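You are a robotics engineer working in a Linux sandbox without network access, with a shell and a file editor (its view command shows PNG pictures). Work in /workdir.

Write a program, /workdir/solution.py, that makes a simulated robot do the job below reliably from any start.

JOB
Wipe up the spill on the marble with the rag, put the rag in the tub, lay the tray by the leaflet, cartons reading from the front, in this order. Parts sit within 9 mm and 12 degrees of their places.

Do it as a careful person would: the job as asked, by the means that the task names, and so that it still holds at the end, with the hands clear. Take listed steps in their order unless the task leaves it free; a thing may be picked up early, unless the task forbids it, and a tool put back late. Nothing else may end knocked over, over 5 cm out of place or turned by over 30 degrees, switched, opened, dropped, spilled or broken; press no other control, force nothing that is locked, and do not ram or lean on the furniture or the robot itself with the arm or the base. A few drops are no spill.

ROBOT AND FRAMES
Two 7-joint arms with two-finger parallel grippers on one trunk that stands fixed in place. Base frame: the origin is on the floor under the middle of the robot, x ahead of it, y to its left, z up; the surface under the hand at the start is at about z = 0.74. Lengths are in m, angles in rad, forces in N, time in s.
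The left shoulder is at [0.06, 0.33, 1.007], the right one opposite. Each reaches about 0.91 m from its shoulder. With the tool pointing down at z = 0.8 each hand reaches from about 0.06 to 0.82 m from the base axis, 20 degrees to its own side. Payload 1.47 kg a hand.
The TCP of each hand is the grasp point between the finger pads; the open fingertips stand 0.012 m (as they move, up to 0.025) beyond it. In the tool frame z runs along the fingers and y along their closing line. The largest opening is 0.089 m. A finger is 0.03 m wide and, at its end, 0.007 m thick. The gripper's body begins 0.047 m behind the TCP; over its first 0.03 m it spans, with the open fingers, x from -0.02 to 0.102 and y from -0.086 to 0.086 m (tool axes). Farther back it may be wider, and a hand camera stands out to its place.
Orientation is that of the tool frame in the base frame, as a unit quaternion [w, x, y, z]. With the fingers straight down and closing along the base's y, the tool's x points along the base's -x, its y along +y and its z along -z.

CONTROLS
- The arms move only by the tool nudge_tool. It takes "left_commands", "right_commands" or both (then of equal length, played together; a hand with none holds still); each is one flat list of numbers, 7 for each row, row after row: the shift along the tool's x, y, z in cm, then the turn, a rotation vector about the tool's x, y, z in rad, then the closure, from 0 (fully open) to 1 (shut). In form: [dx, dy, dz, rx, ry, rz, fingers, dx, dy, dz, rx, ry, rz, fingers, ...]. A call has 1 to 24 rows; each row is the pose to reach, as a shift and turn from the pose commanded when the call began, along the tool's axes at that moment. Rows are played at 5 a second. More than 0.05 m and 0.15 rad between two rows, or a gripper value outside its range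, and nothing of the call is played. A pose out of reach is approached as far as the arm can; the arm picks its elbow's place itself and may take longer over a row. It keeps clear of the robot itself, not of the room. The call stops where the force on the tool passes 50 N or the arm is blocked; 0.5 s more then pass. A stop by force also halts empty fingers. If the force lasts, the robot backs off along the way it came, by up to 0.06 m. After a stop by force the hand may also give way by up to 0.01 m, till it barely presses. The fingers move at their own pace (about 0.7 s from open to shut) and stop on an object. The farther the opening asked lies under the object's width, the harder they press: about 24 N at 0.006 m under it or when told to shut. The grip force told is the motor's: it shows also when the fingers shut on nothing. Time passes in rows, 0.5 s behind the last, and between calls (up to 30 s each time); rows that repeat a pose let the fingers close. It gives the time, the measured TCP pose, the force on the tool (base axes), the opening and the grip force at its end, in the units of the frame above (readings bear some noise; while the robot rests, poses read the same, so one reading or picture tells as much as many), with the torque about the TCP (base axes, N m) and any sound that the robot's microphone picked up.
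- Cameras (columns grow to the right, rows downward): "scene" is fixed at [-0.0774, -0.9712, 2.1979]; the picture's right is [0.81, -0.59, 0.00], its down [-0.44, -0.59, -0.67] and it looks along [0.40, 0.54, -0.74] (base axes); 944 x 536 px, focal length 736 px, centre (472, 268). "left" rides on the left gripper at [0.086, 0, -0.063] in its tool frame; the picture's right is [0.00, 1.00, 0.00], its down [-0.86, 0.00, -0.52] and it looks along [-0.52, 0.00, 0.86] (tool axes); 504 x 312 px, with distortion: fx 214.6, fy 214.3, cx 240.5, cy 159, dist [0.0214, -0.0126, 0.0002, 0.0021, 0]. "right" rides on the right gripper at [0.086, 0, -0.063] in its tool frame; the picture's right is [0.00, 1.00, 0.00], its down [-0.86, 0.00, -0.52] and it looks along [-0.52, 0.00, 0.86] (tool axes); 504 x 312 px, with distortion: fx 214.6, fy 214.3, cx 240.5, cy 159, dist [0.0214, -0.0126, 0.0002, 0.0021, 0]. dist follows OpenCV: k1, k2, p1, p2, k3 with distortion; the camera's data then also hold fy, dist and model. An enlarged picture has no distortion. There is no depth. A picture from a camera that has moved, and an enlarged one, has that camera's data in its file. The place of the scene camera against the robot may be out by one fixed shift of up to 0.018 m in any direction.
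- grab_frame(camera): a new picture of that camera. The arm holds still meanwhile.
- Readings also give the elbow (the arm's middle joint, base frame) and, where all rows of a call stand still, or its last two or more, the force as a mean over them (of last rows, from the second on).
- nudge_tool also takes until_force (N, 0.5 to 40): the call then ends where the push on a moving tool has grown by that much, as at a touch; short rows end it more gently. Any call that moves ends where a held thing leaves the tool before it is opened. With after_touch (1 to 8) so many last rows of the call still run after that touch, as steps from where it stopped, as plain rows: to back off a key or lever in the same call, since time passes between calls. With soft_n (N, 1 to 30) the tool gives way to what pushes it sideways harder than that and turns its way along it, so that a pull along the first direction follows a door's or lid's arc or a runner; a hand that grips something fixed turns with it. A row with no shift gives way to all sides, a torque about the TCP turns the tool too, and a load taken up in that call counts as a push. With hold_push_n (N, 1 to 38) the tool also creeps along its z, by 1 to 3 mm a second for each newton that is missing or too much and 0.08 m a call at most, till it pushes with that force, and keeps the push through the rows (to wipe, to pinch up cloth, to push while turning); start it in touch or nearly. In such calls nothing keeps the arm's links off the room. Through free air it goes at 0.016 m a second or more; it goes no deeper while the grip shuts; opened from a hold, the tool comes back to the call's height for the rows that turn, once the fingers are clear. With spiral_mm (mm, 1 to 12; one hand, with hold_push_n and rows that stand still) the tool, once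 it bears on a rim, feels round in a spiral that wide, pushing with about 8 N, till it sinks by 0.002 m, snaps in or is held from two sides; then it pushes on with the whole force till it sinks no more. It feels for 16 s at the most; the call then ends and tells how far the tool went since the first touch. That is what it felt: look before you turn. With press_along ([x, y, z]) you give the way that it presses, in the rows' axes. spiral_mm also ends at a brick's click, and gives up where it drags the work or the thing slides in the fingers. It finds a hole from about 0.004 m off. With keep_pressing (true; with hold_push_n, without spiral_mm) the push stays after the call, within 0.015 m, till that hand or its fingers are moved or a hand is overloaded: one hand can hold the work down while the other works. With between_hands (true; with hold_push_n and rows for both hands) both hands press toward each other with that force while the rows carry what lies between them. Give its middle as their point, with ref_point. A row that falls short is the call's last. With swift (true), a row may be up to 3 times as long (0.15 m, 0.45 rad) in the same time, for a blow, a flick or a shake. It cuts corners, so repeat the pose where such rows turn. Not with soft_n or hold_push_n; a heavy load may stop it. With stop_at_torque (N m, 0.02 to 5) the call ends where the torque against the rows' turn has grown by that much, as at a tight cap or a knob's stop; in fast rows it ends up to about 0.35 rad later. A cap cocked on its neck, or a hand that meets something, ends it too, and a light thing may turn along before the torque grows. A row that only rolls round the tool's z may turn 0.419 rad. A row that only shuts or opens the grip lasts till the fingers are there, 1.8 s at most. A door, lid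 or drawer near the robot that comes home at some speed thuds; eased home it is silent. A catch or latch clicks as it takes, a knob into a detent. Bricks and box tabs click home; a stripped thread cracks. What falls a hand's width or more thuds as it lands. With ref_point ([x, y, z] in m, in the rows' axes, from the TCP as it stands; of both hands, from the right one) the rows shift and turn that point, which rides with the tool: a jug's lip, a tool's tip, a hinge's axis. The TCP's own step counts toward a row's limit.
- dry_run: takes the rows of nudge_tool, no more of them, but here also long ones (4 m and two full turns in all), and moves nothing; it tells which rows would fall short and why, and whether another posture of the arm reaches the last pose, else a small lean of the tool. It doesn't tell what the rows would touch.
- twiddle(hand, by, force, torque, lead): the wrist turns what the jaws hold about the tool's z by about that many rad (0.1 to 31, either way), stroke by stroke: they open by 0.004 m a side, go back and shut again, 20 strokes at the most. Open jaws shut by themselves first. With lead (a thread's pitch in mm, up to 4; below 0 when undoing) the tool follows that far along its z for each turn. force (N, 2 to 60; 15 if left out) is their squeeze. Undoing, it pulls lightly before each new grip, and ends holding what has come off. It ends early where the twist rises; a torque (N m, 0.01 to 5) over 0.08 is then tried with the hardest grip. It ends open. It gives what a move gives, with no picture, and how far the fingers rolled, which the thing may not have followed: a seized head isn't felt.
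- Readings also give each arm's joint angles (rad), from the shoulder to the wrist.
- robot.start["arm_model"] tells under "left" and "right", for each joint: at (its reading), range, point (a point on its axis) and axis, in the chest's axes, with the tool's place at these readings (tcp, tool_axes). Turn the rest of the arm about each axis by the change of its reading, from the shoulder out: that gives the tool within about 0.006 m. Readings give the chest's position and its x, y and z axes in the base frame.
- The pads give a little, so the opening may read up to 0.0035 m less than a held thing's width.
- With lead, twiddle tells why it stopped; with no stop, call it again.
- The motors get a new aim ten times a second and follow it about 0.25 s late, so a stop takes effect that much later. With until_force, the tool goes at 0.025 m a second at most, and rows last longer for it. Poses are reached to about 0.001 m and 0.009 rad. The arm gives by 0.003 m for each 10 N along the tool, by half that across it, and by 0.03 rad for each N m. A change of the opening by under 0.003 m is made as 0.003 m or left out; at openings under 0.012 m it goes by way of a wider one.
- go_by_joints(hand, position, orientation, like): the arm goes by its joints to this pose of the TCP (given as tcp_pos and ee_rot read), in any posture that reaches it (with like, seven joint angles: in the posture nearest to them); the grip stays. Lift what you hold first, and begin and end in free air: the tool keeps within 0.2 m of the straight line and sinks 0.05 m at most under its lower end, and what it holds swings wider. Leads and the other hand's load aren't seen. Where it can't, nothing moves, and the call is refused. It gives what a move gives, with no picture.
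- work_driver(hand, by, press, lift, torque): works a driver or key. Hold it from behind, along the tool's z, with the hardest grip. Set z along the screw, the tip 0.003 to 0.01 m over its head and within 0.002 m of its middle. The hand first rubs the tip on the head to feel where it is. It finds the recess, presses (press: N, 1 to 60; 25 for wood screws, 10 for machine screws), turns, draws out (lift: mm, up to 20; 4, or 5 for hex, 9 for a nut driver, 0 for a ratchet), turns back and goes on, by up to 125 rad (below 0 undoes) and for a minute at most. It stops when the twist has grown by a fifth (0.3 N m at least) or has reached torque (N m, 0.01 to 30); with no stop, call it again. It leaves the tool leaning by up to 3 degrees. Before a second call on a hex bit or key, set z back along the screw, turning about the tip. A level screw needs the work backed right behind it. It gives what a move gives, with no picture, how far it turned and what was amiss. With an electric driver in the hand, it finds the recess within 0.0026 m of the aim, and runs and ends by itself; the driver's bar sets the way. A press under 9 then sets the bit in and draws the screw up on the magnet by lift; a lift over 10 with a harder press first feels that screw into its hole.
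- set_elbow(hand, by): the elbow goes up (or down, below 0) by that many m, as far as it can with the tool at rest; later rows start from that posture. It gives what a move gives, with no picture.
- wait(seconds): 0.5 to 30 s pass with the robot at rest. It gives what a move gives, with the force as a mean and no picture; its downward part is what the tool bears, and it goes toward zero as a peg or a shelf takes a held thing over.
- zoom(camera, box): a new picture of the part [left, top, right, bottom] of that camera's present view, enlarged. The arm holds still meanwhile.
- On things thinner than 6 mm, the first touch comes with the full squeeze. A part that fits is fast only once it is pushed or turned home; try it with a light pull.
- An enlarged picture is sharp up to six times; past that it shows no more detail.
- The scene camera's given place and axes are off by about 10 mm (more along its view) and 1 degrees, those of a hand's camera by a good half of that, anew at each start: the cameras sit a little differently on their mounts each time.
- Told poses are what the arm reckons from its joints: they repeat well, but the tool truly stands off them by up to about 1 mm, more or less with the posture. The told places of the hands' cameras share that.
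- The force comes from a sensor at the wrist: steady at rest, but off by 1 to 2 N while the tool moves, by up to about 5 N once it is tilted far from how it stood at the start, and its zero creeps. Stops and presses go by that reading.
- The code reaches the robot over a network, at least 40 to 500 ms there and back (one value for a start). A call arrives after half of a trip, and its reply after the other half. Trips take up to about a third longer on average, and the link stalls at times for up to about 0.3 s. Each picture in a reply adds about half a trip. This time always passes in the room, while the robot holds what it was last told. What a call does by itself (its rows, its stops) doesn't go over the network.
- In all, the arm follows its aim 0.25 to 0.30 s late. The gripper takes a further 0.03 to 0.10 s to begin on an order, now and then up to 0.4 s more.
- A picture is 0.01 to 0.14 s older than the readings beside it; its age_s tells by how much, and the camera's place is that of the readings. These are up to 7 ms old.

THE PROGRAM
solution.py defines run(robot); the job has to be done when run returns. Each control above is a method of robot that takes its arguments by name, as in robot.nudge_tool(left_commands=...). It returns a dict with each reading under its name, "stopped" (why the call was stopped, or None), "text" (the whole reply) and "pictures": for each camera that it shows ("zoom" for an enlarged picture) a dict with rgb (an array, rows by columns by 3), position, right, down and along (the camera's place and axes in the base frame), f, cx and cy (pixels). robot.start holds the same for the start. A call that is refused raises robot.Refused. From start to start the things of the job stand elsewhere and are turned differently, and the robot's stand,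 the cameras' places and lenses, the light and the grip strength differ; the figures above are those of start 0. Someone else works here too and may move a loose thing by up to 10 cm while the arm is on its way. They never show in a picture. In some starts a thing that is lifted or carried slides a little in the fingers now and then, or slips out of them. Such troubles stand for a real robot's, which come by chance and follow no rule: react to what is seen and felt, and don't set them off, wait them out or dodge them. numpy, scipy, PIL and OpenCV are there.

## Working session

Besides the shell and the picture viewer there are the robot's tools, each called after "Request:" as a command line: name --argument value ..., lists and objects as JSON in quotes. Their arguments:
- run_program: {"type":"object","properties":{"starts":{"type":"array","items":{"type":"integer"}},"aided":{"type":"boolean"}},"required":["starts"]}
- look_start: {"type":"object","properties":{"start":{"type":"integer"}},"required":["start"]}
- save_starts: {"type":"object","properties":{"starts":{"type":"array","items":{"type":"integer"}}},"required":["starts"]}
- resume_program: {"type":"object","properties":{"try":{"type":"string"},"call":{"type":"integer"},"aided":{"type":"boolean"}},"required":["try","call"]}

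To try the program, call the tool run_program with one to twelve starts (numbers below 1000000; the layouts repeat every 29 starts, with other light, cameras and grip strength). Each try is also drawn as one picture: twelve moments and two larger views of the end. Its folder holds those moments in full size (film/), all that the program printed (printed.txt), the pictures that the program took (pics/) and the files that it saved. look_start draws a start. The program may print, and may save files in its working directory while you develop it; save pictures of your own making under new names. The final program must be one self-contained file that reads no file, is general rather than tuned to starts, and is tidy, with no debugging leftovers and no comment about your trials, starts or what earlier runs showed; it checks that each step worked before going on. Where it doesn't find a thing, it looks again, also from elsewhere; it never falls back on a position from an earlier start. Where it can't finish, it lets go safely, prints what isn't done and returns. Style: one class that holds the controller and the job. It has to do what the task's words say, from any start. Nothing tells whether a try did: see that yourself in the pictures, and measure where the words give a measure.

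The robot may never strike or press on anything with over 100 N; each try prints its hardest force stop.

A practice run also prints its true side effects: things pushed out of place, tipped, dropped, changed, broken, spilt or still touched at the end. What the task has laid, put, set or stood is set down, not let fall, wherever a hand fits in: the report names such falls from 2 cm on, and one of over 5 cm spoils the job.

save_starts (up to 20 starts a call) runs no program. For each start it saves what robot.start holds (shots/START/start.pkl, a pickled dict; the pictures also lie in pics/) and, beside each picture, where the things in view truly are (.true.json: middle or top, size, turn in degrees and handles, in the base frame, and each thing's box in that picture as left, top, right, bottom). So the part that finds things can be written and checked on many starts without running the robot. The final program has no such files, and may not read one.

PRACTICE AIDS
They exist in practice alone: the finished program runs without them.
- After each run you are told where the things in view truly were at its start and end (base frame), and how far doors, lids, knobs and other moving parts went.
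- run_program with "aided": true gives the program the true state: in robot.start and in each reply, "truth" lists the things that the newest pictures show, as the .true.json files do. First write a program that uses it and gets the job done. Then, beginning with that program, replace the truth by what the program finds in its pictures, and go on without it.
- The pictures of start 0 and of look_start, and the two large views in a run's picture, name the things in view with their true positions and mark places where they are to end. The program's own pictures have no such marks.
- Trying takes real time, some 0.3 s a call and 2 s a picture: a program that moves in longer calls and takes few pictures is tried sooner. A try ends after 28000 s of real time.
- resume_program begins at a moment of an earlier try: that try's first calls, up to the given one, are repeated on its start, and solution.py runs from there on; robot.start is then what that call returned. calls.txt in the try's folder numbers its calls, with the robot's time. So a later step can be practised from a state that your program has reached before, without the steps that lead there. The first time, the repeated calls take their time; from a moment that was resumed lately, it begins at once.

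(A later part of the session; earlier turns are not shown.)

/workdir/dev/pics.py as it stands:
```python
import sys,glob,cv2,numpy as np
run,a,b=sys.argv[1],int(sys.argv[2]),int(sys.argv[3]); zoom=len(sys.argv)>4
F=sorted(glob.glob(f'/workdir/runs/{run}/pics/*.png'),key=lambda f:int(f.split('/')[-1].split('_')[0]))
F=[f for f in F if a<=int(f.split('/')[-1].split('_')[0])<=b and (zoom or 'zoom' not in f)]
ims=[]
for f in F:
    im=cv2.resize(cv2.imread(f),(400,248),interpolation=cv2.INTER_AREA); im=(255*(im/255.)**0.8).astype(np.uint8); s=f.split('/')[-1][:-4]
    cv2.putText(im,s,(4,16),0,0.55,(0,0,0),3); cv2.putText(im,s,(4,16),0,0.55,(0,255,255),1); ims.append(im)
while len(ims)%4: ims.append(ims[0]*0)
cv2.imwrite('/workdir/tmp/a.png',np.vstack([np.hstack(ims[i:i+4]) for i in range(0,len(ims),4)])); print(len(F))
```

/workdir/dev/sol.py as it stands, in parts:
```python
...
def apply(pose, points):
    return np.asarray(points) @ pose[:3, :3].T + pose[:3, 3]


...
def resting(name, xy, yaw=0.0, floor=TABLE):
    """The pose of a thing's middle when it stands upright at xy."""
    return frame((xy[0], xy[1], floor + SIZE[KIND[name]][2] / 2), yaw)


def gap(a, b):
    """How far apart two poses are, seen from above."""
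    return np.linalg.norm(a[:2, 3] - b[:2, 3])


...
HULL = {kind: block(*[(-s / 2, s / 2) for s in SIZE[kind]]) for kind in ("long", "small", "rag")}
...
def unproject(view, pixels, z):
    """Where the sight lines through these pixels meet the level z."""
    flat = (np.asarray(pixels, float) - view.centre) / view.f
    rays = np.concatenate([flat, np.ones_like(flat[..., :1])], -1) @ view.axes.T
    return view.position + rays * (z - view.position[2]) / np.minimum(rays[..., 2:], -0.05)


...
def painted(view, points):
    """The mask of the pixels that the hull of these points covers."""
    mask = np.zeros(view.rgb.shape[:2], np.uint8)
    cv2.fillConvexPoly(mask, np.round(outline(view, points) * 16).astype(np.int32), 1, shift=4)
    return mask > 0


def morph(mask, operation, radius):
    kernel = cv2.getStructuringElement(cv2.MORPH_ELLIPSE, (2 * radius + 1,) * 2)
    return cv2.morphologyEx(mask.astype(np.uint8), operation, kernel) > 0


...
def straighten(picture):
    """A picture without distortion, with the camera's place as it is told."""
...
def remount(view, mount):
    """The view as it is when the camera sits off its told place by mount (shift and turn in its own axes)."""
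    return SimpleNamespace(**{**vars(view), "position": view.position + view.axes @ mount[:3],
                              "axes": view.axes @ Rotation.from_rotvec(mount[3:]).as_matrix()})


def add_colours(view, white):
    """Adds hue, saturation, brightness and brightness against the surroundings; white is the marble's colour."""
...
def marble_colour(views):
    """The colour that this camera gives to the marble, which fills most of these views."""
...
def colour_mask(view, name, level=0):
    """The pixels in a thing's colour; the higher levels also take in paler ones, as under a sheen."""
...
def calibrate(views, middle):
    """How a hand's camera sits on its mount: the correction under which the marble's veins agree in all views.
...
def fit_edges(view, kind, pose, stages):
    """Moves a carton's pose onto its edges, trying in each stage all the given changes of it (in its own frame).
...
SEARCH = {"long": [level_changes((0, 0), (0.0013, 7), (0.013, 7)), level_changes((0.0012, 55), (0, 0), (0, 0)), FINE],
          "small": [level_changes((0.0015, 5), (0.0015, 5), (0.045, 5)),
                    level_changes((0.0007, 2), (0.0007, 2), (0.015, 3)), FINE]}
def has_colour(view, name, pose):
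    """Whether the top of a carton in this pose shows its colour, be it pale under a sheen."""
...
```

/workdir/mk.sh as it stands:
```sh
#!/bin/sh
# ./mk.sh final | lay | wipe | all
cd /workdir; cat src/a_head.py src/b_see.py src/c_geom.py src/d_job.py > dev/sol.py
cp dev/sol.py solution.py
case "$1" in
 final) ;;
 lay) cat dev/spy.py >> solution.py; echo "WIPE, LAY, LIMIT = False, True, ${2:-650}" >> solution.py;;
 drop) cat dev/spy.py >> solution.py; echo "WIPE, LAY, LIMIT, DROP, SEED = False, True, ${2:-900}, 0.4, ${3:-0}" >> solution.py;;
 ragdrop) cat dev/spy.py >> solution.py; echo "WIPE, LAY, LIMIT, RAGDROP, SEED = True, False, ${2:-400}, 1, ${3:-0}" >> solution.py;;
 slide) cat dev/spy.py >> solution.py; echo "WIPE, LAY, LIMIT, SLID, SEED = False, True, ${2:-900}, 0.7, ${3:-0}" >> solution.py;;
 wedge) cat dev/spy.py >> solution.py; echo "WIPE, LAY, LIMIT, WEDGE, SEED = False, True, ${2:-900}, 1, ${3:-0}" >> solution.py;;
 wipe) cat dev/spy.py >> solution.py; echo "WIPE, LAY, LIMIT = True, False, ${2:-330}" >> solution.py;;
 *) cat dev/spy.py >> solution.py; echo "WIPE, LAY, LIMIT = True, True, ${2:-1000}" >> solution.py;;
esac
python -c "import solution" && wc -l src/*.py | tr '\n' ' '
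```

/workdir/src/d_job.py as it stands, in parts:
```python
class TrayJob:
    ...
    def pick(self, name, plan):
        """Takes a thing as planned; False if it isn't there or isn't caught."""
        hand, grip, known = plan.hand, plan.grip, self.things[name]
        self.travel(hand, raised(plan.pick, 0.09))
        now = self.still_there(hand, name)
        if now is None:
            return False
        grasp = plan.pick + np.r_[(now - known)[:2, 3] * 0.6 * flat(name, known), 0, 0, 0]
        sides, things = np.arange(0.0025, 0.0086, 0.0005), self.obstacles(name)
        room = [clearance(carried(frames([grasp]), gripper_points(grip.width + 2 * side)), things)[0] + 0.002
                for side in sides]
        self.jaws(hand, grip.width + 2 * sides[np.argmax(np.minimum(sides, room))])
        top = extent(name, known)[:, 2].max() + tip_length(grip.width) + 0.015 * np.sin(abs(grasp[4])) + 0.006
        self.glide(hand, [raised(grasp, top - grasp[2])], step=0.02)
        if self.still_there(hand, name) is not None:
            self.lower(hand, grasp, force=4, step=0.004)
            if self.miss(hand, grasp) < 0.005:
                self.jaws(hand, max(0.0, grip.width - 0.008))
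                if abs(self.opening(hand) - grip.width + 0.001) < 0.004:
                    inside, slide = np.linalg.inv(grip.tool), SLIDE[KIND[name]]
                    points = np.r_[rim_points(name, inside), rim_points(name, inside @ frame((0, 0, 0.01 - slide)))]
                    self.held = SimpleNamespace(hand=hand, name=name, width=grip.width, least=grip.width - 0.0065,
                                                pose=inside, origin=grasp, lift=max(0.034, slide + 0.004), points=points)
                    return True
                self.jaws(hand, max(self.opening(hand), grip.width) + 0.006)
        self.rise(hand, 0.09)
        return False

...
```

View /workdir/tmp/a.png

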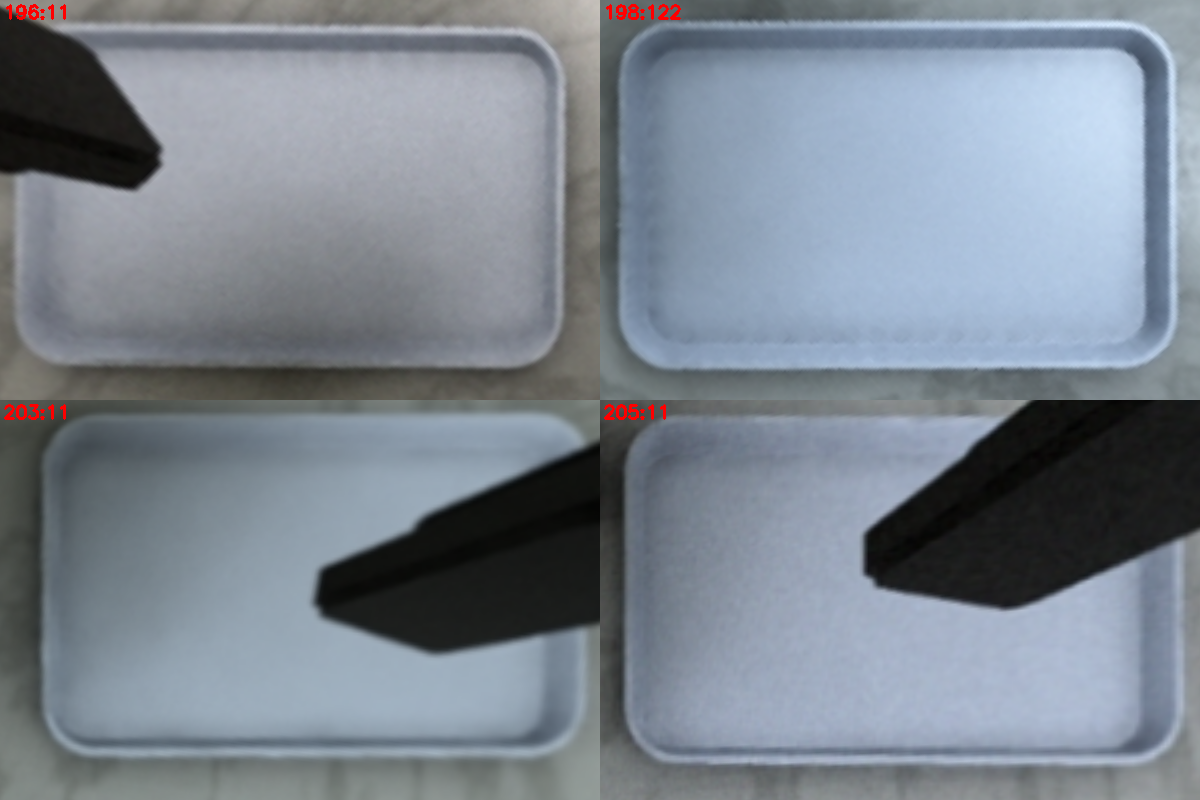

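```bash
cd /workdir && cp solution.py dev/fallback_029.py && python3 - <<'EOF'
p='src/d_job.py'; s=open(p).read()
old='''                    self.held = SimpleNamespace(hand=hand, name=name, width=grip.width, least=grip.width - 0.0065,
                                                pose=inside, origin=grasp, lift=max(0.034, slide + 0.004), points=points)
'''
new='''                    self.held = SimpleNamespace(hand=hand, name=name, width=grip.width, least=grip.width - 0.0065,
                                                pose=inside, origin=grasp, lift=max(0.034, slide + 0.004),
                                                points=points)
'''
assert old in s; open(p,'w').write(s.replace(old,new))
EOF
./mk.sh final; diff solution.py dev/fallback_029.py
```

```text
  244 src/a_head.py   334 src/b_see.py   250 src/c_geom.py   873 src/d_job.py  1701 total 1369,1370c1369
<                                                 pose=inside, origin=grasp, lift=max(0.034, slide + 0.004),
<                                                 points=points)
---
>                                                 pose=inside, origin=grasp, lift=max(0.034, slide + 0.004), points=points)
```

Request:
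run_program --starts '[294,295,296,297,298,299,300,301,302,303,304,305]'

```text
start 294: the program ran to its end; ended at 518 s after 307 calls; force stops 0; side effects: none; picture: runs/030_start294/film.png
truly, at the start (base frame, m): rag middle [0.558, -0.302, 0.751], its own corners [[0.521, -0.237, 0.743], [0.513, -0.254, 0.745], [0.494, -0.254, 0.743], [0.511, -0.241, 0.758]], 30% lying open; tub top [0.728, -0.35, 0.744], turned -90.0 degrees; guest tray middle [0.612, 0.095, 0.748], turned -86.0 degrees; dental kit carton middle [0.403, 0.386, 0.749], turned -54.0 degrees; comb carton middle [0.527, 0.386, 0.749], turned -77.0 degrees; soap carton middle [0.7, 0.536, 0.749], turned -30.0 degrees; shower cap carton middle [0.618, 0.334, 0.749], turned 43.0 degrees; sewing kit carton middle [0.684, 0.443, 0.749], turned -93.0 degrees; shampoo bottle middle [0.659, -0.111, 0.769], turned 172.0 degrees; conditioner bottle middle [0.744, 0.084, 0.769], turned 124.0 degrees; bath gel bottle middle [0.749, -0.114, 0.769], turned -141.0 degrees
truly, at the end (base frame, m): rag middle [0.732, -0.354, 0.764], its own corners [[0.704, -0.332, 0.747], [0.695, -0.319, 0.747], [0.669, -0.312, 0.749], [0.686, -0.303, 0.753]], 24% lying open; tub top [0.728, -0.35, 0.744], turned -90.0 degrees; guest tray middle [0.612, 0.095, 0.748], turned -86.0 degrees; dental kit carton middle [0.605, 0.074, 0.752], turned -86.0 degrees; comb carton middle [0.558, 0.068, 0.752], turned -86.0 degrees; soap carton middle [0.651, 0.142, 0.752], turned -86.0 degrees; shower cap carton middle [0.657, 0.076, 0.752], turned -86.0 degrees; sewing kit carton middle [0.66, 0.009, 0.752], turned -87.0 degrees; shampoo bottle middle [0.652, 0.204, 0.772], turned -172.0 degrees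; conditioner bottle middle [0.606, 0.201, 0.772], turned 158.0 degrees; bath gel bottle middle [0.555, 0.199, 0.772], turned -66.0 degrees
done: finding the things
done: wiping up the spill
done: putting the rag in the tub
the dental kit is in its place
the comb is in its place
the sewing kit is in its place
the shower cap is in its place
the soap is in its place
the bath gel is in its place
the conditioner is in its place
the shampoo is in its place
done: laying the tray

start 295: the program ran to its end; ended at 471 s after 230 calls; force stops 0; side effects: none; picture: runs/030_start295/film.png
truly, at the start (base frame, m): rag middle [0.558, -0.302, 0.751], its own corners [[0.521, -0.237, 0.743], [0.513, -0.254, 0.745], [0.494, -0.254, 0.743], [0.511, -0.241, 0.758]], 30% lying open; tub top [0.735, -0.243, 0.744], turned 78.0 degrees; guest tray middle [0.605, 0.102, 0.748], turned -84.0 degrees; dental kit carton middle [0.439, 0.4, 0.749], turned -88.0 degrees; comb carton middle [0.558, 0.422, 0.749], turned -93.0 degrees; soap carton middle [0.761, 0.494, 0.749], turned -100.0 degrees; shower cap carton middle [0.639, 0.304, 0.749], turned -75.0 degrees; sewing kit carton middle [0.752, 0.334, 0.749], turned -56.0 degrees; shampoo bottle middle [0.74, 0.02, 0.769], turned -125.0 degrees; conditioner bottle middle [0.585, -0.13, 0.769], turned -108.0 degrees; bath gel bottle middle [0.793, 0.111, 0.769], turned 26.0 degrees; tub middle [0.735, -0.243, 0.76], turned 78.0 degrees
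truly, at the end (base frame, m): guest tray middle [0.605, 0.102, 0.748], turned -84.0 degrees; dental kit carton middle [0.6, 0.08, 0.752], turned -84.0 degrees; comb carton middle [0.553, 0.074, 0.752], turned -84.0 degrees; soap carton middle [0.761, 0.494, 0.749], turned -100.0 degrees; shower cap carton middle [0.639, 0.304, 0.749], turned -75.0 degrees; sewing kit carton middle [0.659, 0.018, 0.752], turned -84.0 degrees; shampoo bottle middle [0.74, 0.02, 0.769], turned -125.0 degrees; conditioner bottle middle [0.44, 0.04, 0.769], turned -69.0 degrees; bath gel bottle middle [0.793, 0.111, 0.769], turned 26.0 degrees
done: finding the things
done: wiping up the spill
done: putting the rag in the tub
the dental kit is in its place
the comb is in its place
the sewing kit is in its place
stopped, because the shower cap could not be brought to its place; not done: laying the tray

start 296: the program ran to its end; ended at 476 s after 312 calls; force stops 0; side effects: none; picture: runs/030_start296/film.png
truly, at the start (base frame, m): rag middle [0.558, -0.302, 0.751], its own corners [[0.521, -0.237, 0.743], [0.513, -0.254, 0.745], [0.494, -0.254, 0.743], [0.511, -0.241, 0.758]], 30% lying open; tub top [0.728, -0.35, 0.744], turned -90.0 degrees; guest tray middle [0.596, 0.092, 0.748], turned -78.0 degrees; dental kit carton middle [0.405, 0.333, 0.749], turned 63.0 degrees; comb carton middle [0.532, 0.373, 0.749], turned -69.0 degrees; soap carton middle [0.707, 0.513, 0.749], turned 60.0 degrees; shower cap carton middle [0.714, 0.325, 0.749], turned -65.0 degrees; sewing kit carton middle [0.68, 0.414, 0.749], turned -108.0 degrees; shampoo bottle middle [0.615, -0.115, 0.769], turned -142.0 degrees; conditioner bottle middle [0.744, -0.016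, 0.769], turned -106.0 degrees; bath gel bottle middle [0.592, -0.198, 0.769], turned 136.0 degrees
truly, at the end (base frame, m): rag middle [0.731, -0.355, 0.764], its own corners [[0.703, -0.333, 0.747], [0.693, -0.322, 0.747], [0.668, -0.313, 0.75], [0.684, -0.304, 0.752]], 24% lying open; tub top [0.728, -0.35, 0.744], turned -90.0 degrees; guest tray middle [0.596, 0.092, 0.748], turned -78.0 degrees; dental kit carton middle [0.592, 0.069, 0.752], turned -78.0 degrees; comb carton middle [0.547, 0.058, 0.752], turned -78.0 degrees; soap carton middle [0.629, 0.144, 0.752], turned -78.0 degrees; shower cap carton middle [0.644, 0.079, 0.752], turned -78.0 degrees; sewing kit carton middle [0.659, 0.012, 0.752], turned -77.0 degrees; shampoo bottle middle [0.622, 0.206, 0.772], turned -139.0 degrees; conditioner bottle middle [0.573, 0.195, 0.772], turned 176.0 degrees; bath gel bottle middle [0.527, 0.184, 0.772], turned 138.0 degrees
done: finding the things
done: wiping up the spill
done: putting the rag in the tub
the dental kit is in its place
the comb is in its place
the sewing kit is in its place
the shower cap is in its place
the soap is in its place
the bath gel is in its place
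the conditioner is in its place
the shampoo is in its place
done: laying the tray

start 297: the program ran to its end; ended at 433 s after 275 calls; force stops 0; side effects: none; picture: runs/030_start297/film.png
truly, at the start (base frame, m): rag middle [0.558, -0.302, 0.751], its own corners [[0.521, -0.237, 0.743], [0.513, -0.254, 0.745], [0.494, -0.254, 0.743], [0.511, -0.241, 0.758]], 30% lying open; tub top [0.745, -0.251, 0.744], turned 86.0 degrees; guest tray middle [0.596, 0.087, 0.748], turned -87.0 degrees; dental kit carton middle [0.429, 0.394, 0.749], turned -78.0 degrees; comb carton middle [0.556, 0.367, 0.749], turned -77.0 degrees; soap carton middle [0.739, 0.483, 0.749], turned -117.0 degrees; shower cap carton middle [0.678, 0.31, 0.749], turned -114.0 degrees; sewing kit carton middle [0.661, 0.398, 0.749], turned -88.0 degrees; shampoo bottle middle [0.781, -0.106, 0.769], turned -161.0 degrees; conditioner bottle middle [0.752, 0.224, 0.769], turned -48.0 degrees; bath gel bottle middle [0.727, -0.091, 0.769], turned 63.0 degrees; tub middle [0.745, -0.251, 0.76], turned 86.0 degrees
truly, at the end (base frame, m): rag middle [0.748, -0.256, 0.763], its own corners [[0.722, -0.233, 0.747], [0.716, -0.215, 0.747], [0.687, -0.209, 0.747], [0.705, -0.2, 0.75]], 24% lying open; tub top [0.745, -0.251, 0.744], turned 86.0 degrees; guest tray middle [0.596, 0.087, 0.748], turned -87.0 degrees; dental kit carton middle [0.589, 0.065, 0.752], turned -87.0 degrees; comb carton middle [0.542, 0.06, 0.752], turned -87.0 degrees; soap carton middle [0.637, 0.135, 0.752], turned -86.0 degrees; shower cap carton middle [0.642, 0.067, 0.752], turned -87.0 degrees; sewing kit carton middle [0.645, -0.003, 0.752], turned -86.0 degrees; shampoo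 bottle middle [0.637, 0.196, 0.772], turned 153.0 degrees; conditioner bottle middle [0.59, 0.193, 0.772], turned -34.0 degrees; bath gel bottle middle [0.542, 0.189, 0.772], turned 37.0 degrees
done: finding the things
done: wiping up the spill
done: putting the rag in the tub
the dental kit is in its place
the comb is in its place
the sewing kit is in its place
the shower cap is in its place
the soap is in its place
the bath gel is in its place
the conditioner is in its place
the shampoo is in its place
done: laying the tray

start 298: the program ran to its end; ended at 648 s after 358 calls; force stops 0; side effects: none; picture: runs/030_start298/film.png
truly, at the start (base frame, m): rag middle [0.558, -0.302, 0.751], its own corners [[0.521, -0.237, 0.743], [0.513, -0.254, 0.745], [0.494, -0.254, 0.743], [0.511, -0.241, 0.758]], 30% lying open; tub top [0.728, -0.35, 0.744], turned -90.0 degrees; guest tray middle [0.56, 0.082, 0.748], turned 19.0 degrees; dental kit carton middle [0.525, 0.428, 0.749], turned -78.0 degrees; comb carton middle [0.596, 0.331, 0.749], turned -90.0 degrees; soap carton middle [0.745, 0.4, 0.749], turned -83.0 degrees; shower cap carton middle [0.667, 0.325, 0.749], turned 88.0 degrees; sewing kit carton middle [0.661, 0.447, 0.749], turned -80.0 degrees; shampoo bottle middle [0.663, -0.182, 0.769], turned -151.0 degrees; conditioner bottle middle [0.799, 0.233, 0.769], turned -133.0 degrees; bath gel bottle middle [0.752, 0.272, 0.769], turned 79.0 degrees; tub middle [0.728, -0.35, 0.76], turned -90.0 degrees
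truly, at the end (base frame, m): rag middle [0.732, -0.349, 0.764], its own corners [[0.707, -0.331, 0.747], [0.697, -0.31, 0.746], [0.671, -0.304, 0.747], [0.688, -0.295, 0.751]], 23% lying open; tub top [0.728, -0.35, 0.744], turned -90.0 degrees; guest tray middle [0.561, 0.061, 0.748], turned 85.0 degrees; dental kit carton middle [0.55, 0.038, 0.752], turned -95.0 degrees; comb carton middle [0.504, 0.041, 0.752], turned -95.0 degrees; soap carton middle [0.607, 0.102, 0.752], turned -94.0 degrees; shower cap carton middle [0.603, 0.034, 0.752], turned -94.0 degrees; sewing kit carton middle [0.597, -0.032, 0.752], turned -94.0 degrees; shampoo bottle middle [0.617, 0.162, 0.772], turned -146.0 degrees; conditioner bottle middle [0.569, 0.165, 0.772], turned -128.0 degrees; bath gel bottle middle [0.521, 0.169, 0.772], turned 85.0 degrees
done: finding the things
done: wiping up the spill
done: putting the rag in the tub
the dental kit is in its place
the comb is in its place
the sewing kit is in its place
the shower cap is in its place
the soap is in its place
the bath gel is in its place
the conditioner is in its place
the shampoo is in its place
the dental kit is in its place
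done: laying the tray

start 299: the program ran to its end; ended at 573 s after 325 calls; force stops 0; side effects: none; picture: runs/030_start299/film.png
truly, at the start (base frame, m): rag middle [0.558, -0.302, 0.751], its own corners [[0.521, -0.237, 0.743], [0.513, -0.254, 0.745], [0.494, -0.254, 0.743], [0.511, -0.241, 0.758]], 30% lying open; tub top [0.731, -0.303, 0.744], turned -83.0 degrees; guest tray middle [0.542, 0.134, 0.748], turned -2.0 degrees; dental kit carton middle [0.418, 0.328, 0.749], turned -126.0 degrees; comb carton middle [0.571, 0.404, 0.749], turned -102.0 degrees; soap carton middle [0.722, 0.513, 0.749], turned -57.0 degrees; shower cap carton middle [0.726, 0.282, 0.749], turned -62.0 degrees; sewing kit carton middle [0.674, 0.43, 0.749], turned -81.0 degrees; shampoo bottle middle [0.644, -0.046, 0.769], turned -161.0 degrees; conditioner bottle middle [0.796, -0.096, 0.769], turned 82.0 degrees; bath gel bottle middle [0.703, -0.061, 0.769], turned 97.0 degrees
truly, at the end (base frame, m): rag middle [0.735, -0.308, 0.764], its own corners [[0.704, -0.291, 0.747], [0.693, -0.28, 0.747], [0.667, -0.275, 0.749], [0.682, -0.263, 0.751]], 24% lying open; tub top [0.731, -0.303, 0.744], turned -83.0 degrees; guest tray middle [0.544, 0.136, 0.748], turned -90.0 degrees; dental kit carton middle [0.536, 0.113, 0.752], turned -90.0 degrees; comb carton middle [0.491, 0.111, 0.752], turned -89.0 degrees; soap carton middle [0.587, 0.18, 0.752], turned -90.0 degrees; shower cap carton middle [0.588, 0.113, 0.752], turned -89.0 degrees; sewing kit carton middle [0.589, 0.047, 0.752], turned -89.0 degrees; shampoo bottle middle [0.593, 0.243, 0.772], turned -152.0 degrees; conditioner bottle middle [0.544, 0.24, 0.772], turned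 172.0 degrees; bath gel bottle middle [0.496, 0.24, 0.772], turned 148.0 degrees
done: finding the things
done: wiping up the spill
done: putting the rag in the tub
the dental kit is in its place
the comb is in its place
the sewing kit is in its place
the shower cap is in its place
the soap is in its place
the bath gel is in its place
the conditioner is in its place
the shampoo is in its place
done: laying the tray

start 300: the program ran to its end; ended at 501 s after 288 calls; force stops 0; side effects: none; picture: runs/030_start300/film.png
truly, at the start (base frame, m): rag middle [0.558, -0.302, 0.751], its own corners [[0.521, -0.237, 0.743], [0.513, -0.254, 0.745], [0.494, -0.254, 0.743], [0.511, -0.241, 0.758]], 30% lying open; tub top [0.728, -0.35, 0.744], turned -90.0 degrees; guest tray middle [0.636, 0.084, 0.748], turned -94.0 degrees; dental kit carton middle [0.508, 0.436, 0.749], turned -87.0 degrees; comb carton middle [0.582, 0.44, 0.749], turned -103.0 degrees; soap carton middle [0.782, 0.463, 0.749], turned -37.0 degrees; shower cap carton middle [0.674, 0.328, 0.749], turned -71.0 degrees; sewing kit carton middle [0.755, 0.379, 0.749], turned -101.0 degrees; shampoo bottle middle [0.781, 0.086, 0.769], turned 101.0 degrees; conditioner bottle middle [0.753, 0.266, 0.769], turned -77.0 degrees; bath gel bottle middle [0.729, -0.167, 0.769], turned -38.0 degrees; tub middle [0.728, -0.35, 0.76], turned -90.0 degrees
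truly, at the end (base frame, m): rag middle [0.733, -0.358, 0.764], its own corners [[0.707, -0.334, 0.747], [0.695, -0.325, 0.747], [0.67, -0.322, 0.747], [0.686, -0.31, 0.751]], 23% lying open; tub top [0.728, -0.35, 0.744], turned -90.0 degrees; guest tray middle [0.636, 0.084, 0.748], turned -94.0 degrees; dental kit carton middle [0.626, 0.062, 0.752], turned -94.0 degrees; comb carton middle [0.58, 0.065, 0.752], turned -94.0 degrees; soap carton middle [0.683, 0.125, 0.752], turned -94.0 degrees; shower cap carton middle [0.679, 0.058, 0.752], turned -94.0 degrees; sewing kit carton middle [0.673, -0.011, 0.752], turned -94.0 degrees; shampoo bottle middle [0.691, 0.185, 0.772], turned 126.0 degrees; conditioner bottle middle [0.644, 0.189, 0.772], turned -70.0 degrees; bath gel bottle middle [0.596, 0.194, 0.772], turned 8.0 degrees
done: finding the things
done: wiping up the spill
done: putting the rag in the tub
the dental kit is in its place
the comb is in its place
the sewing kit is in its place
the shower cap is in its place
the soap is in its place
the bath gel is in its place
the conditioner is in its place
the shampoo is in its place
done: laying the tray

start 301: the program ran to its end; ended at 692 s after 362 calls; force stops 0; side effects: none; picture: runs/030_start301/film.png
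truly, at the start (base frame, m): rag middle [0.558, -0.352, 0.751], its own corners [[0.521, -0.287, 0.743], [0.513, -0.304, 0.745], [0.494, -0.304, 0.743], [0.511, -0.291, 0.758]], 30% lying open; tub top [0.728, -0.4, 0.744], turned -90.0 degrees; guest tray middle [0.61, 0.058, 0.748], turned 52.0 degrees; dental kit carton middle [0.472, 0.361, 0.749], turned -81.0 degrees; comb carton middle [0.59, 0.392, 0.749], turned -81.0 degrees; soap carton middle [0.67, 0.441, 0.749], turned -86.0 degrees; shower cap carton middle [0.668, 0.273, 0.749], turned -95.0 degrees; sewing kit carton middle [0.733, 0.352, 0.749], turned -79.0 degrees; shampoo bottle middle [0.631, -0.158, 0.769], turned -161.0 degrees; conditioner bottle middle [0.674, -0.218, 0.769], turned 102.0 degrees; bath gel bottle middle [0.821, 0.042, 0.769], turned 71.0 degrees
truly, at the end (base frame, m): rag middle [0.731, -0.406, 0.764], its own corners [[0.699, -0.377, 0.747], [0.69, -0.38, 0.749], [0.668, -0.371, 0.748], [0.684, -0.358, 0.753]], 23% lying open; tub top [0.728, -0.4, 0.744], turned -90.0 degrees; guest tray middle [0.611, 0.051, 0.748], turned 85.0 degrees; dental kit carton middle [0.6, 0.032, 0.752], turned -95.0 degrees; comb carton middle [0.554, 0.033, 0.752], turned -95.0 degrees; soap carton middle [0.658, 0.092, 0.752], turned -95.0 degrees; shower cap carton middle [0.653, 0.022, 0.752], turned -94.0 degrees; sewing kit carton middle [0.648, -0.043, 0.752], turned -94.0 degrees; shampoo bottle middle [0.667, 0.152, 0.772], turned -157.0 degrees; conditioner bottle middle [0.62, 0.156, 0.772], turned 22.0 degrees; bath gel bottle middle [0.57, 0.16, 0.772], turned 17.0 degrees
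done: finding the things
the conditioner slipped out of the hand
done: wiping up the spill
done: putting the rag in the tub
the dental kit is in its place
the comb is in its place
the sewing kit is in its place
the shower cap is in its place
the soap is in its place
the bath gel is in its place
the conditioner is in its place
the shampoo is in its place
done: laying the tray

start 302: the program ran to its end; ended at 669 s after 361 calls; force stops 0; side effects: none; picture: runs/030_start302/film.png
truly, at the start (base frame, m): rag middle [0.558, -0.252, 0.751], its own corners [[0.521, -0.187, 0.743], [0.513, -0.204, 0.745], [0.494, -0.204, 0.743], [0.511, -0.191, 0.758]], 30% lying open; tub top [0.728, -0.3, 0.744], turned -90.0 degrees; guest tray middle [0.636, 0.206, 0.748], turned 171.0 degrees; dental kit carton middle [0.478, 0.437, 0.749], turned -66.0 degrees; comb carton middle [0.572, 0.442, 0.749], turned -91.0 degrees; soap carton middle [0.737, 0.56, 0.749], turned 28.0 degrees; shower cap carton middle [0.644, 0.378, 0.749], turned -91.0 degrees; sewing kit carton middle [0.777, 0.418, 0.749], turned -87.0 degrees; shampoo bottle middle [0.824, -0.13, 0.769], turned -137.0 degrees; conditioner bottle middle [0.511, -0.074, 0.769], turned -86.0 degrees; bath gel bottle middle [0.655, -0.037, 0.769], turned 26.0 degrees; tub middle [0.728, -0.3, 0.76], turned -90.0 degrees
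truly, at the end (base frame, m): rag middle [0.732, -0.305, 0.764], its own corners [[0.705, -0.282, 0.747], [0.694, -0.269, 0.747], [0.668, -0.267, 0.75], [0.685, -0.257, 0.752]], 24% lying open; tub top [0.728, -0.3, 0.744], turned -90.0 degrees; guest tray middle [0.621, 0.177, 0.748], turned 90.0 degrees; dental kit carton middle [0.613, 0.155, 0.752], turned -90.0 degrees; comb carton middle [0.566, 0.154, 0.752], turned -89.0 degrees; soap carton middle [0.665, 0.223, 0.752], turned -90.0 degrees; shower cap carton middle [0.665, 0.155, 0.752], turned -90.0 degrees; sewing kit carton middle [0.666, 0.085, 0.752], turned -90.0 degrees; shampoo bottle middle [0.67, 0.282, 0.772], turned -146.0 degrees; conditioner bottle middle [0.621, 0.282, 0.772], turned -96.0 degrees; bath gel bottle middle [0.574, 0.282, 0.772], turned 36.0 degrees
done: finding the things
done: wiping up the spill
done: putting the rag in the tub
the dental kit is in its place
the comb is in its place
the sewing kit is in its place
the shower cap is in its place
the soap is in its place
the bath gel is in its place
the conditioner is in its place
the shampoo is in its place
done: laying the tray

start 303: the program ran to its end; ended at 474 s after 306 calls; force stops 0; side effects: none; picture: runs/030_start303/film.png
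truly, at the start (base frame, m): rag middle [0.558, -0.302, 0.751], its own corners [[0.521, -0.237, 0.743], [0.513, -0.254, 0.745], [0.494, -0.254, 0.743], [0.511, -0.241, 0.758]], 30% lying open; tub top [0.728, -0.35, 0.744], turned -90.0 degrees; guest tray middle [0.652, 0.119, 0.748], turned -99.0 degrees; dental kit carton middle [0.512, 0.446, 0.749], turned -82.0 degrees; comb carton middle [0.614, 0.4, 0.749], turned -89.0 degrees; soap carton middle [0.77, 0.401, 0.749], turned -86.0 degrees; shower cap carton middle [0.708, 0.321, 0.749], turned -97.0 degrees; sewing kit carton middle [0.68, 0.447, 0.749], turned -84.0 degrees; shampoo bottle middle [0.684, -0.166, 0.769], turned -42.0 degrees; conditioner bottle middle [0.595, -0.111, 0.769], turned 103.0 degrees; bath gel bottle middle [0.695, -0.093, 0.769], turned -159.0 degrees; tub middle [0.728, -0.35, 0.76], turned -90.0 degrees
truly, at the end (base frame, m): rag middle [0.73, -0.353, 0.763], its own corners [[0.709, -0.32, 0.747], [0.695, -0.312, 0.747], [0.671, -0.305, 0.747], [0.687, -0.295, 0.752]], 24% lying open; guest tray middle [0.652, 0.119, 0.748], turned -99.0 degrees; dental kit carton middle [0.642, 0.099, 0.752], turned -99.0 degrees; comb carton middle [0.594, 0.106, 0.752], turned -98.0 degrees; soap carton middle [0.702, 0.157, 0.752], turned -98.0 degrees; shower cap carton middle [0.691, 0.091, 0.752], turned -98.0 degrees; sewing kit carton middle [0.682, 0.024, 0.752], turned -98.0 degrees; shampoo bottle middle [0.715, 0.217, 0.772], turned -21.0 degrees; conditioner bottle middle [0.668, 0.225, 0.772], turned 104.0 degrees; bath gel bottle middle [0.62, 0.23, 0.772], turned -69.0 degrees
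done: finding the things
done: wiping up the spill
done: putting the rag in the tub
the dental kit is in its place
the comb is in its place
the sewing kit is in its place
the shower cap is in its place
the soap is in its place
the bath gel is in its place
the conditioner is in its place
the shampoo is in its place
done: laying the tray

start 304: the program ran to its end; ended at 620 s after 383 calls; force stops 0; side effects: none; picture: runs/030_start304/film.png
truly, at the start (base frame, m): rag middle [0.608, -0.302, 0.751], its own corners [[0.571, -0.237, 0.743], [0.563, -0.254, 0.745], [0.544, -0.254, 0.743], [0.561, -0.241, 0.758]], 30% lying open; tub top [0.778, -0.35, 0.744], turned -90.0 degrees; guest tray middle [0.663, 0.105, 0.748], turned 27.0 degrees; dental kit carton middle [0.567, 0.435, 0.749], turned -103.0 degrees; comb carton middle [0.642, 0.375, 0.749], turned -95.0 degrees; soap carton middle [0.824, 0.358, 0.749], turned -96.0 degrees; shower cap carton middle [0.719, 0.344, 0.749], turned -98.0 degrees; sewing kit carton middle [0.724, 0.437, 0.749], turned -76.0 degrees; shampoo bottle middle [0.677, -0.21, 0.769], turned 18.0 degrees; conditioner bottle middle [0.593, -0.109, 0.769], turned -25.0 degrees; bath gel bottle middle [0.715, -0.101, 0.769], turned 28.0 degrees; tub middle [0.778, -0.35, 0.76], turned -90.0 degrees
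truly, at the end (base frame, m): guest tray middle [0.649, 0.095, 0.748], turned 82.0 degrees; dental kit carton middle [0.637, 0.076, 0.752], turned -98.0 degrees; comb carton middle [0.592, 0.08, 0.752], turned -98.0 degrees; soap carton middle [0.699, 0.132, 0.752], turned -98.0 degrees; shower cap carton middle [0.689, 0.066, 0.752], turned -98.0 degrees; sewing kit carton middle [0.68, -0.002, 0.752], turned -97.0 degrees; shampoo bottle middle [0.711, 0.192, 0.772], turned 19.0 degrees; conditioner bottle middle [0.664, 0.199, 0.772], turned -24.0 degrees; bath gel bottle middle [0.616, 0.206, 0.772], turned 50.0 degrees
done: finding the things
done: wiping up the spill
done: putting the rag in the tub
the dental kit is in its place
the comb is in its place
the sewing kit is in its place
the shower cap is in its place
the soap slipped out of the hand
the soap is in its place
the bath gel is in its place
the conditioner is in its place
the shampoo is in its place
done: laying the tray

start 305: the program ran to its end; ended at 475 s after 306 calls; force stops 0; side effects: none; picture: runs/030_start305/film.png
truly, at the start (base frame, m): rag middle [0.558, -0.302, 0.751], its own corners [[0.521, -0.237, 0.743], [0.513, -0.254, 0.745], [0.494, -0.254, 0.743], [0.511, -0.241, 0.758]], 30% lying open; tub top [0.728, -0.35, 0.744], turned -90.0 degrees; guest tray middle [0.593, 0.138, 0.748], turned 158.0 degrees; dental kit carton middle [0.473, 0.418, 0.749], turned -118.0 degrees; comb carton middle [0.566, 0.426, 0.749], turned -94.0 degrees; soap carton middle [0.767, 0.427, 0.749], turned -109.0 degrees; shower cap carton middle [0.675, 0.358, 0.749], turned -92.0 degrees; sewing kit carton middle [0.76, 0.332, 0.749], turned -126.0 degrees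; shampoo bottle middle [0.605, -0.112, 0.769], turned -38.0 degrees; conditioner bottle middle [0.734, -0.059, 0.769], turned -63.0 degrees; bath gel bottle middle [0.71, -0.142, 0.769], turned -133.0 degrees
truly, at the end (base frame, m): rag middle [0.731, -0.355, 0.764], its own corners [[0.703, -0.334, 0.747], [0.692, -0.321, 0.747], [0.668, -0.314, 0.749], [0.685, -0.305, 0.751]], 23% lying open; tub top [0.728, -0.35, 0.744], turned -90.0 degrees; guest tray middle [0.661, 0.131, 0.748], turned 95.0 degrees; dental kit carton middle [0.654, 0.107, 0.752], turned -85.0 degrees; comb carton middle [0.608, 0.104, 0.752], turned -85.0 degrees; soap carton middle [0.699, 0.179, 0.752], turned -85.0 degrees; shower cap carton middle [0.706, 0.112, 0.752], turned -85.0 degrees; sewing kit carton middle [0.713, 0.043, 0.752], turned -84.0 degrees; shampoo bottle middle [0.7, 0.24, 0.772], turned 17.0 degrees; conditioner bottle middle [0.652, 0.236, 0.772], turned -149.0 degrees; bath gel bottle middle [0.605, 0.233, 0.772], turned -160.0 degrees
done: finding the things
done: wiping up the spill
done: putting the rag in the tub
the dental kit is in its place
the comb is in its place
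the sewing kit is in its place
the shower cap is in its place
the soap is in its place
the bath gel is in its place
the conditioner is in its place
the shampoo is in its place
done: laying the tray
```

```bash
cd /workdir; tail -48 runs/030_start295/calls.txt | tr '\n' ';'; ls runs/030_start295/pics/*.png | sed 's/.*\///' | sort -n | tail -32 | tr '\n' ' '; python3 dev/pics.py 030_start295 190 215 z
```

```text
183 387.1 s grab_frame;184 388.8 s zoom;185 391.6 s nudge_tool;186 392.1 s grab_frame;187 394.9 s nudge_tool;188 395.4 s grab_frame;189 397.4 s zoom;190 400.4 s nudge_tool;191 400.9 s grab_frame;192 403.7 s nudge_tool;193 404.2 s grab_frame;194 406.1 s zoom;195 409.0 s nudge_tool;196 409.6 s grab_frame;197 412.5 s nudge_tool;198 413.0 s grab_frame;199 414.8 s zoom;200 417.7 s nudge_tool;201 418.2 s grab_frame;202 421.0 s nudge_tool;203 421.6 s grab_frame;204 423.3 s zoom;205 426.2 s nudge_tool;206 426.7 s grab_frame;207 429.5 s nudge_tool;208 430.0 s grab_frame;209 431.9 s zoom;210 434.8 s nudge_tool;211 435.3 s grab_frame;212 438.1 s nudge_tool;213 438.6 s grab_frame;214 440.6 s zoom;215 443.6 s nudge_tool;216 444.1 s grab_frame;217 446.9 s nudge_tool;218 447.5 s grab_frame;219 449.4 s zoom;220 452.3 s nudge_tool;221 452.8 s grab_frame;222 455.5 s nudge_tool;223 456.0 s grab_frame;224 458.1 s zoom;225 461.1 s nudge_tool;226 461.6 s grab_frame;227 464.3 s nudge_tool;228 464.9 s grab_frame;229 466.8 s zoom;230 470.6 s nudge_tool;216_left.png 217_zoom.png 219_left.png 222_left.png 223_zoom.png 225_left.png 227_left.png 228_zoom.png 230_left.png 232_left.png 233_zoom.png 236_left.png 238_left.png 239_zoom.png 241_left.png 243_left.png 244_zoom.png 246_left.png 248_left.png 249_zoom.png 252_left.png 254_left.png 255_zoom.png 257_left.png 259_left.png 260_zoom.png 262_left.png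 265_left.png 266_zoom.png 268_left.png 270_left.png 271_zoom.png 6
```

View /workdir/tmp/a.png

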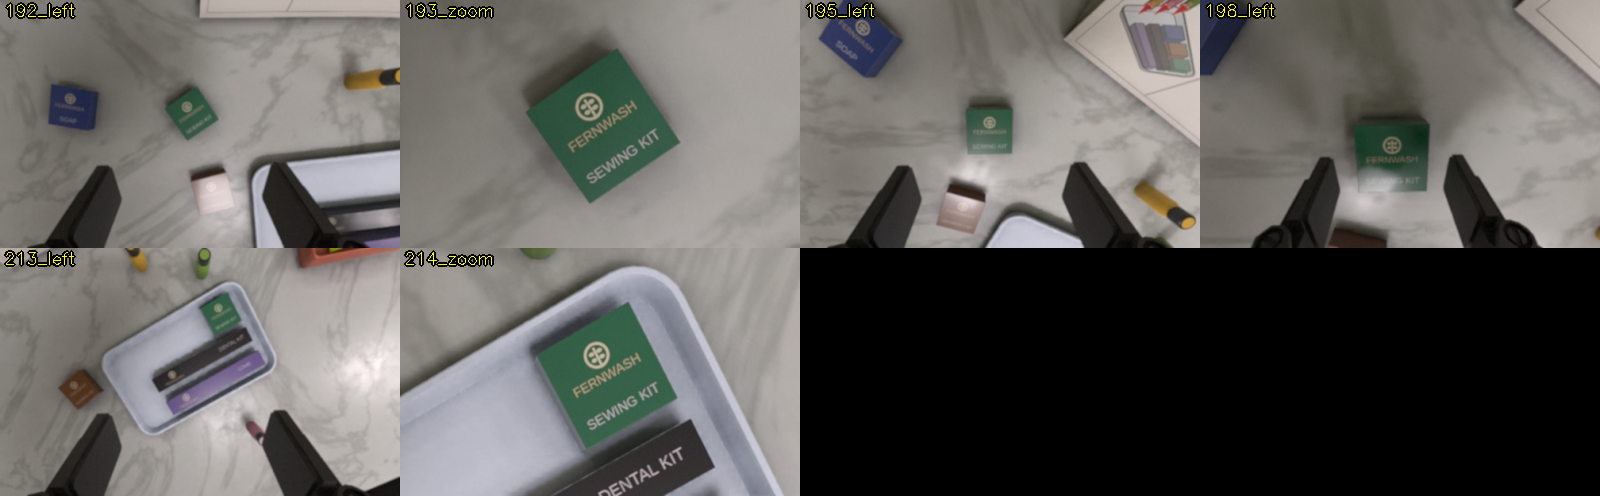

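```bash
cd /workdir && python3 dev/pics.py 030_start295 215 231 z
```

```text
9
```

View /workdir/tmp/a.png

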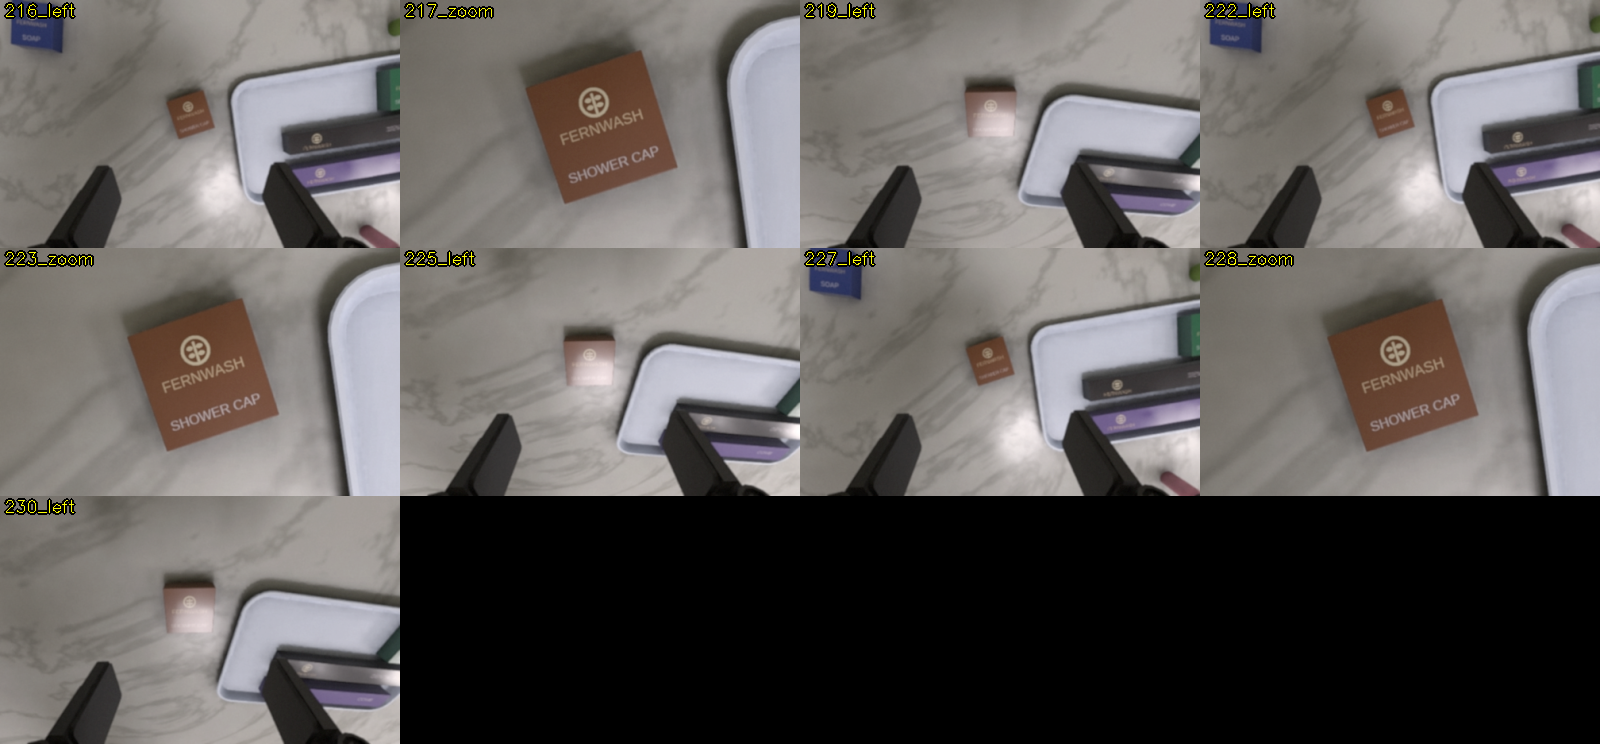

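```bash
cd /workdir && cat > dev/rp.py <<'EOF'
"""replay helpers for final-build runs (no log): calibrated views from a run's pics"""
import sys,glob,json,cv2,numpy as np
sys.path.insert(0,'/workdir/dev')
import sol as S
def num(f): return int(f.split('/')[-1].split('_')[0])
def load(f):
    p=json.load(open(f[:-4]+'.json')); p['rgb']=cv2.imread(f)[...,::-1].copy(); return S.straighten(p)
class Run:
    def __init__(s,d):
        s.F={num(f):f for f in glob.glob(f'/workdir/runs/{d}/pics/*.png') if num(f)>0}; s.m={}; s.w={}
        for hand,y in (('left',0.25),('right',-0.2)):
            V=[load(s.F[k]) for k in sorted(s.F) if s.F[k].endswith(hand+'.png')][:5]
            s.w[hand]=S.marble_colour(V); s.m[hand]=S.calibrate([S.add_colours(v,s.w[hand]) for v in V],(0.5,y))[0]
    def view(s,k):
        j=k
        while j not in s.F or 'zoom' in s.F[j]: j-=1
        hand='left' if 'left' in s.F[j] else 'right'
        return S.add_colours(S.remount(load(s.F[k]),s.m[hand]),s.w[hand])
EOF
PYTHONPATH=dev python3 - <<'EOF'
from rp import *
R=Run('030_start295'); n='shower cap'; known=S.resting(n,(0.639,0.304),np.radians(-75))
for k in (192,195,216,219,225,230,236):
    v=R.view(k); pose,e=S.fit_edges(v,'small',known,S.SEARCH['small']); top=S.painted(v,S.apply(known,S.HULL['small']))
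    print(k,'edges %.2f gap %.1f'%(e,1000*S.gap(pose,known)),'has_colour',S.has_colour(v,n,pose),'backing L2 %.2f L3 %.2f'%tuple(S.colour_mask(v,n,l)[top].mean() for l in (2,3)),'hue',np.median(v.hue[top]).round(),'sat %.2f shade %.2f'%(np.median(v.saturation[top]),np.median(v.shade[top])))
# how well do edges alone fit bare marble?
rng=np.random.default_rng(0); E=[]
for k in (195,219,225,198):
    v=R.view(k)
    for i in range(60):
        p=S.unproject(v,(rng.uniform(60,440),rng.uniform(40,190)),0.74); g=S.resting(n,p,rng.uniform(0,6.3))
        m=S.morph(S.painted(v,S.apply(g,S.HULL['small'])),cv2.MORPH_DILATE,14)
        if (v.saturation[m]>0.09).mean()<0.01 and (v.shade[m]<0.5).mean()<0.01: E.append(S.fit_edges(v,'small',g,S.SEARCH['small'])[1])
print(len(E),np.percentile(E,[50,90,100]))
EOF
```

```text
Traceback (most recent call last):
  File "<stdin>", line 1, in <module>
  File "/workdir/dev/rp.py", line 2, in <module>
    import sys,glob,json,cv2,numpy as np
ModuleNotFoundError: No module named 'cv2'
```

```bash
cd /workdir && echo $PYTHONPATH; PYTHONPATH=dev:$PYTHONPATH python3 - <<'EOF'
from rp import *
R=Run('030_start295'); n='shower cap'; known=S.resting(n,(0.639,0.304),np.radians(-75))
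for k in (192,195,216,219,225,230,236):
    v=R.view(k); pose,e=S.fit_edges(v,'small',known,S.SEARCH['small']); top=S.painted(v,S.apply(known,S.HULL['small']))
    print(k,'edges %.2f gap %.1f'%(e,1000*S.gap(pose,known)),'has_colour',S.has_colour(v,n,pose),'backing L2 %.2f L3 %.2f'%tuple(S.colour_mask(v,n,l)[top].mean() for l in (2,3)),'hue',np.median(v.hue[top]).round(),'sat %.2f shade %.2f'%(np.median(v.saturation[top]),np.median(v.shade[top])))
# how well do edges alone fit bare marble?
rng=np.random.default_rng(0); E=[]
for k in (195,219,225,198):
    v=R.view(k)
    for i in range(60):
        p=S.unproject(v,(rng.uniform(60,440),rng.uniform(40,190)),0.74); g=S.resting(n,p,rng.uniform(0,6.3))
        m=S.morph(S.painted(v,S.apply(g,S.HULL['small'])),cv2.MORPH_DILATE,14)
        if (v.saturation[m]>0.09).mean()<0.01 and (v.shade[m]<0.5).mean()<0.01: E.append(S.fit_edges(v,'small',g,S.SEARCH['small'])[1])
print(len(E),np.percentile(E,[50,90,100]))
EOF
```

```text
192 edges 0.82 gap 2.1 has_colour False backing L2 0.10 L3 0.10 hue 310.0 sat 0.04 shade 1.25
195 edges 1.00 gap 1.9 has_colour False backing L2 0.17 L3 0.18 hue 22.0 sat 0.13 shade 0.93
216 edges 1.00 gap 2.6 has_colour True backing L2 0.92 L3 0.94 hue 20.0 sat 0.50 shade 0.69
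219 edges 0.96 gap 2.5 has_colour False backing L2 0.25 L3 0.28 hue 263.0 sat 0.10 shade 1.03
225 edges 0.96 gap 2.3 has_colour False backing L2 0.21 L3 0.25 hue 279.0 sat 0.10 shade 1.06
230 edges 0.96 gap 2.5 has_colour False backing L2 0.23 L3 0.27 hue 267.0 sat 0.10 shade 1.05
236 edges 0.96 gap 2.4 has_colour False backing L2 0.24 L3 0.27 hue 264.0 sat 0.10 shade 1.03
62 [0.03785714 0.17391304 0.35714286]
```

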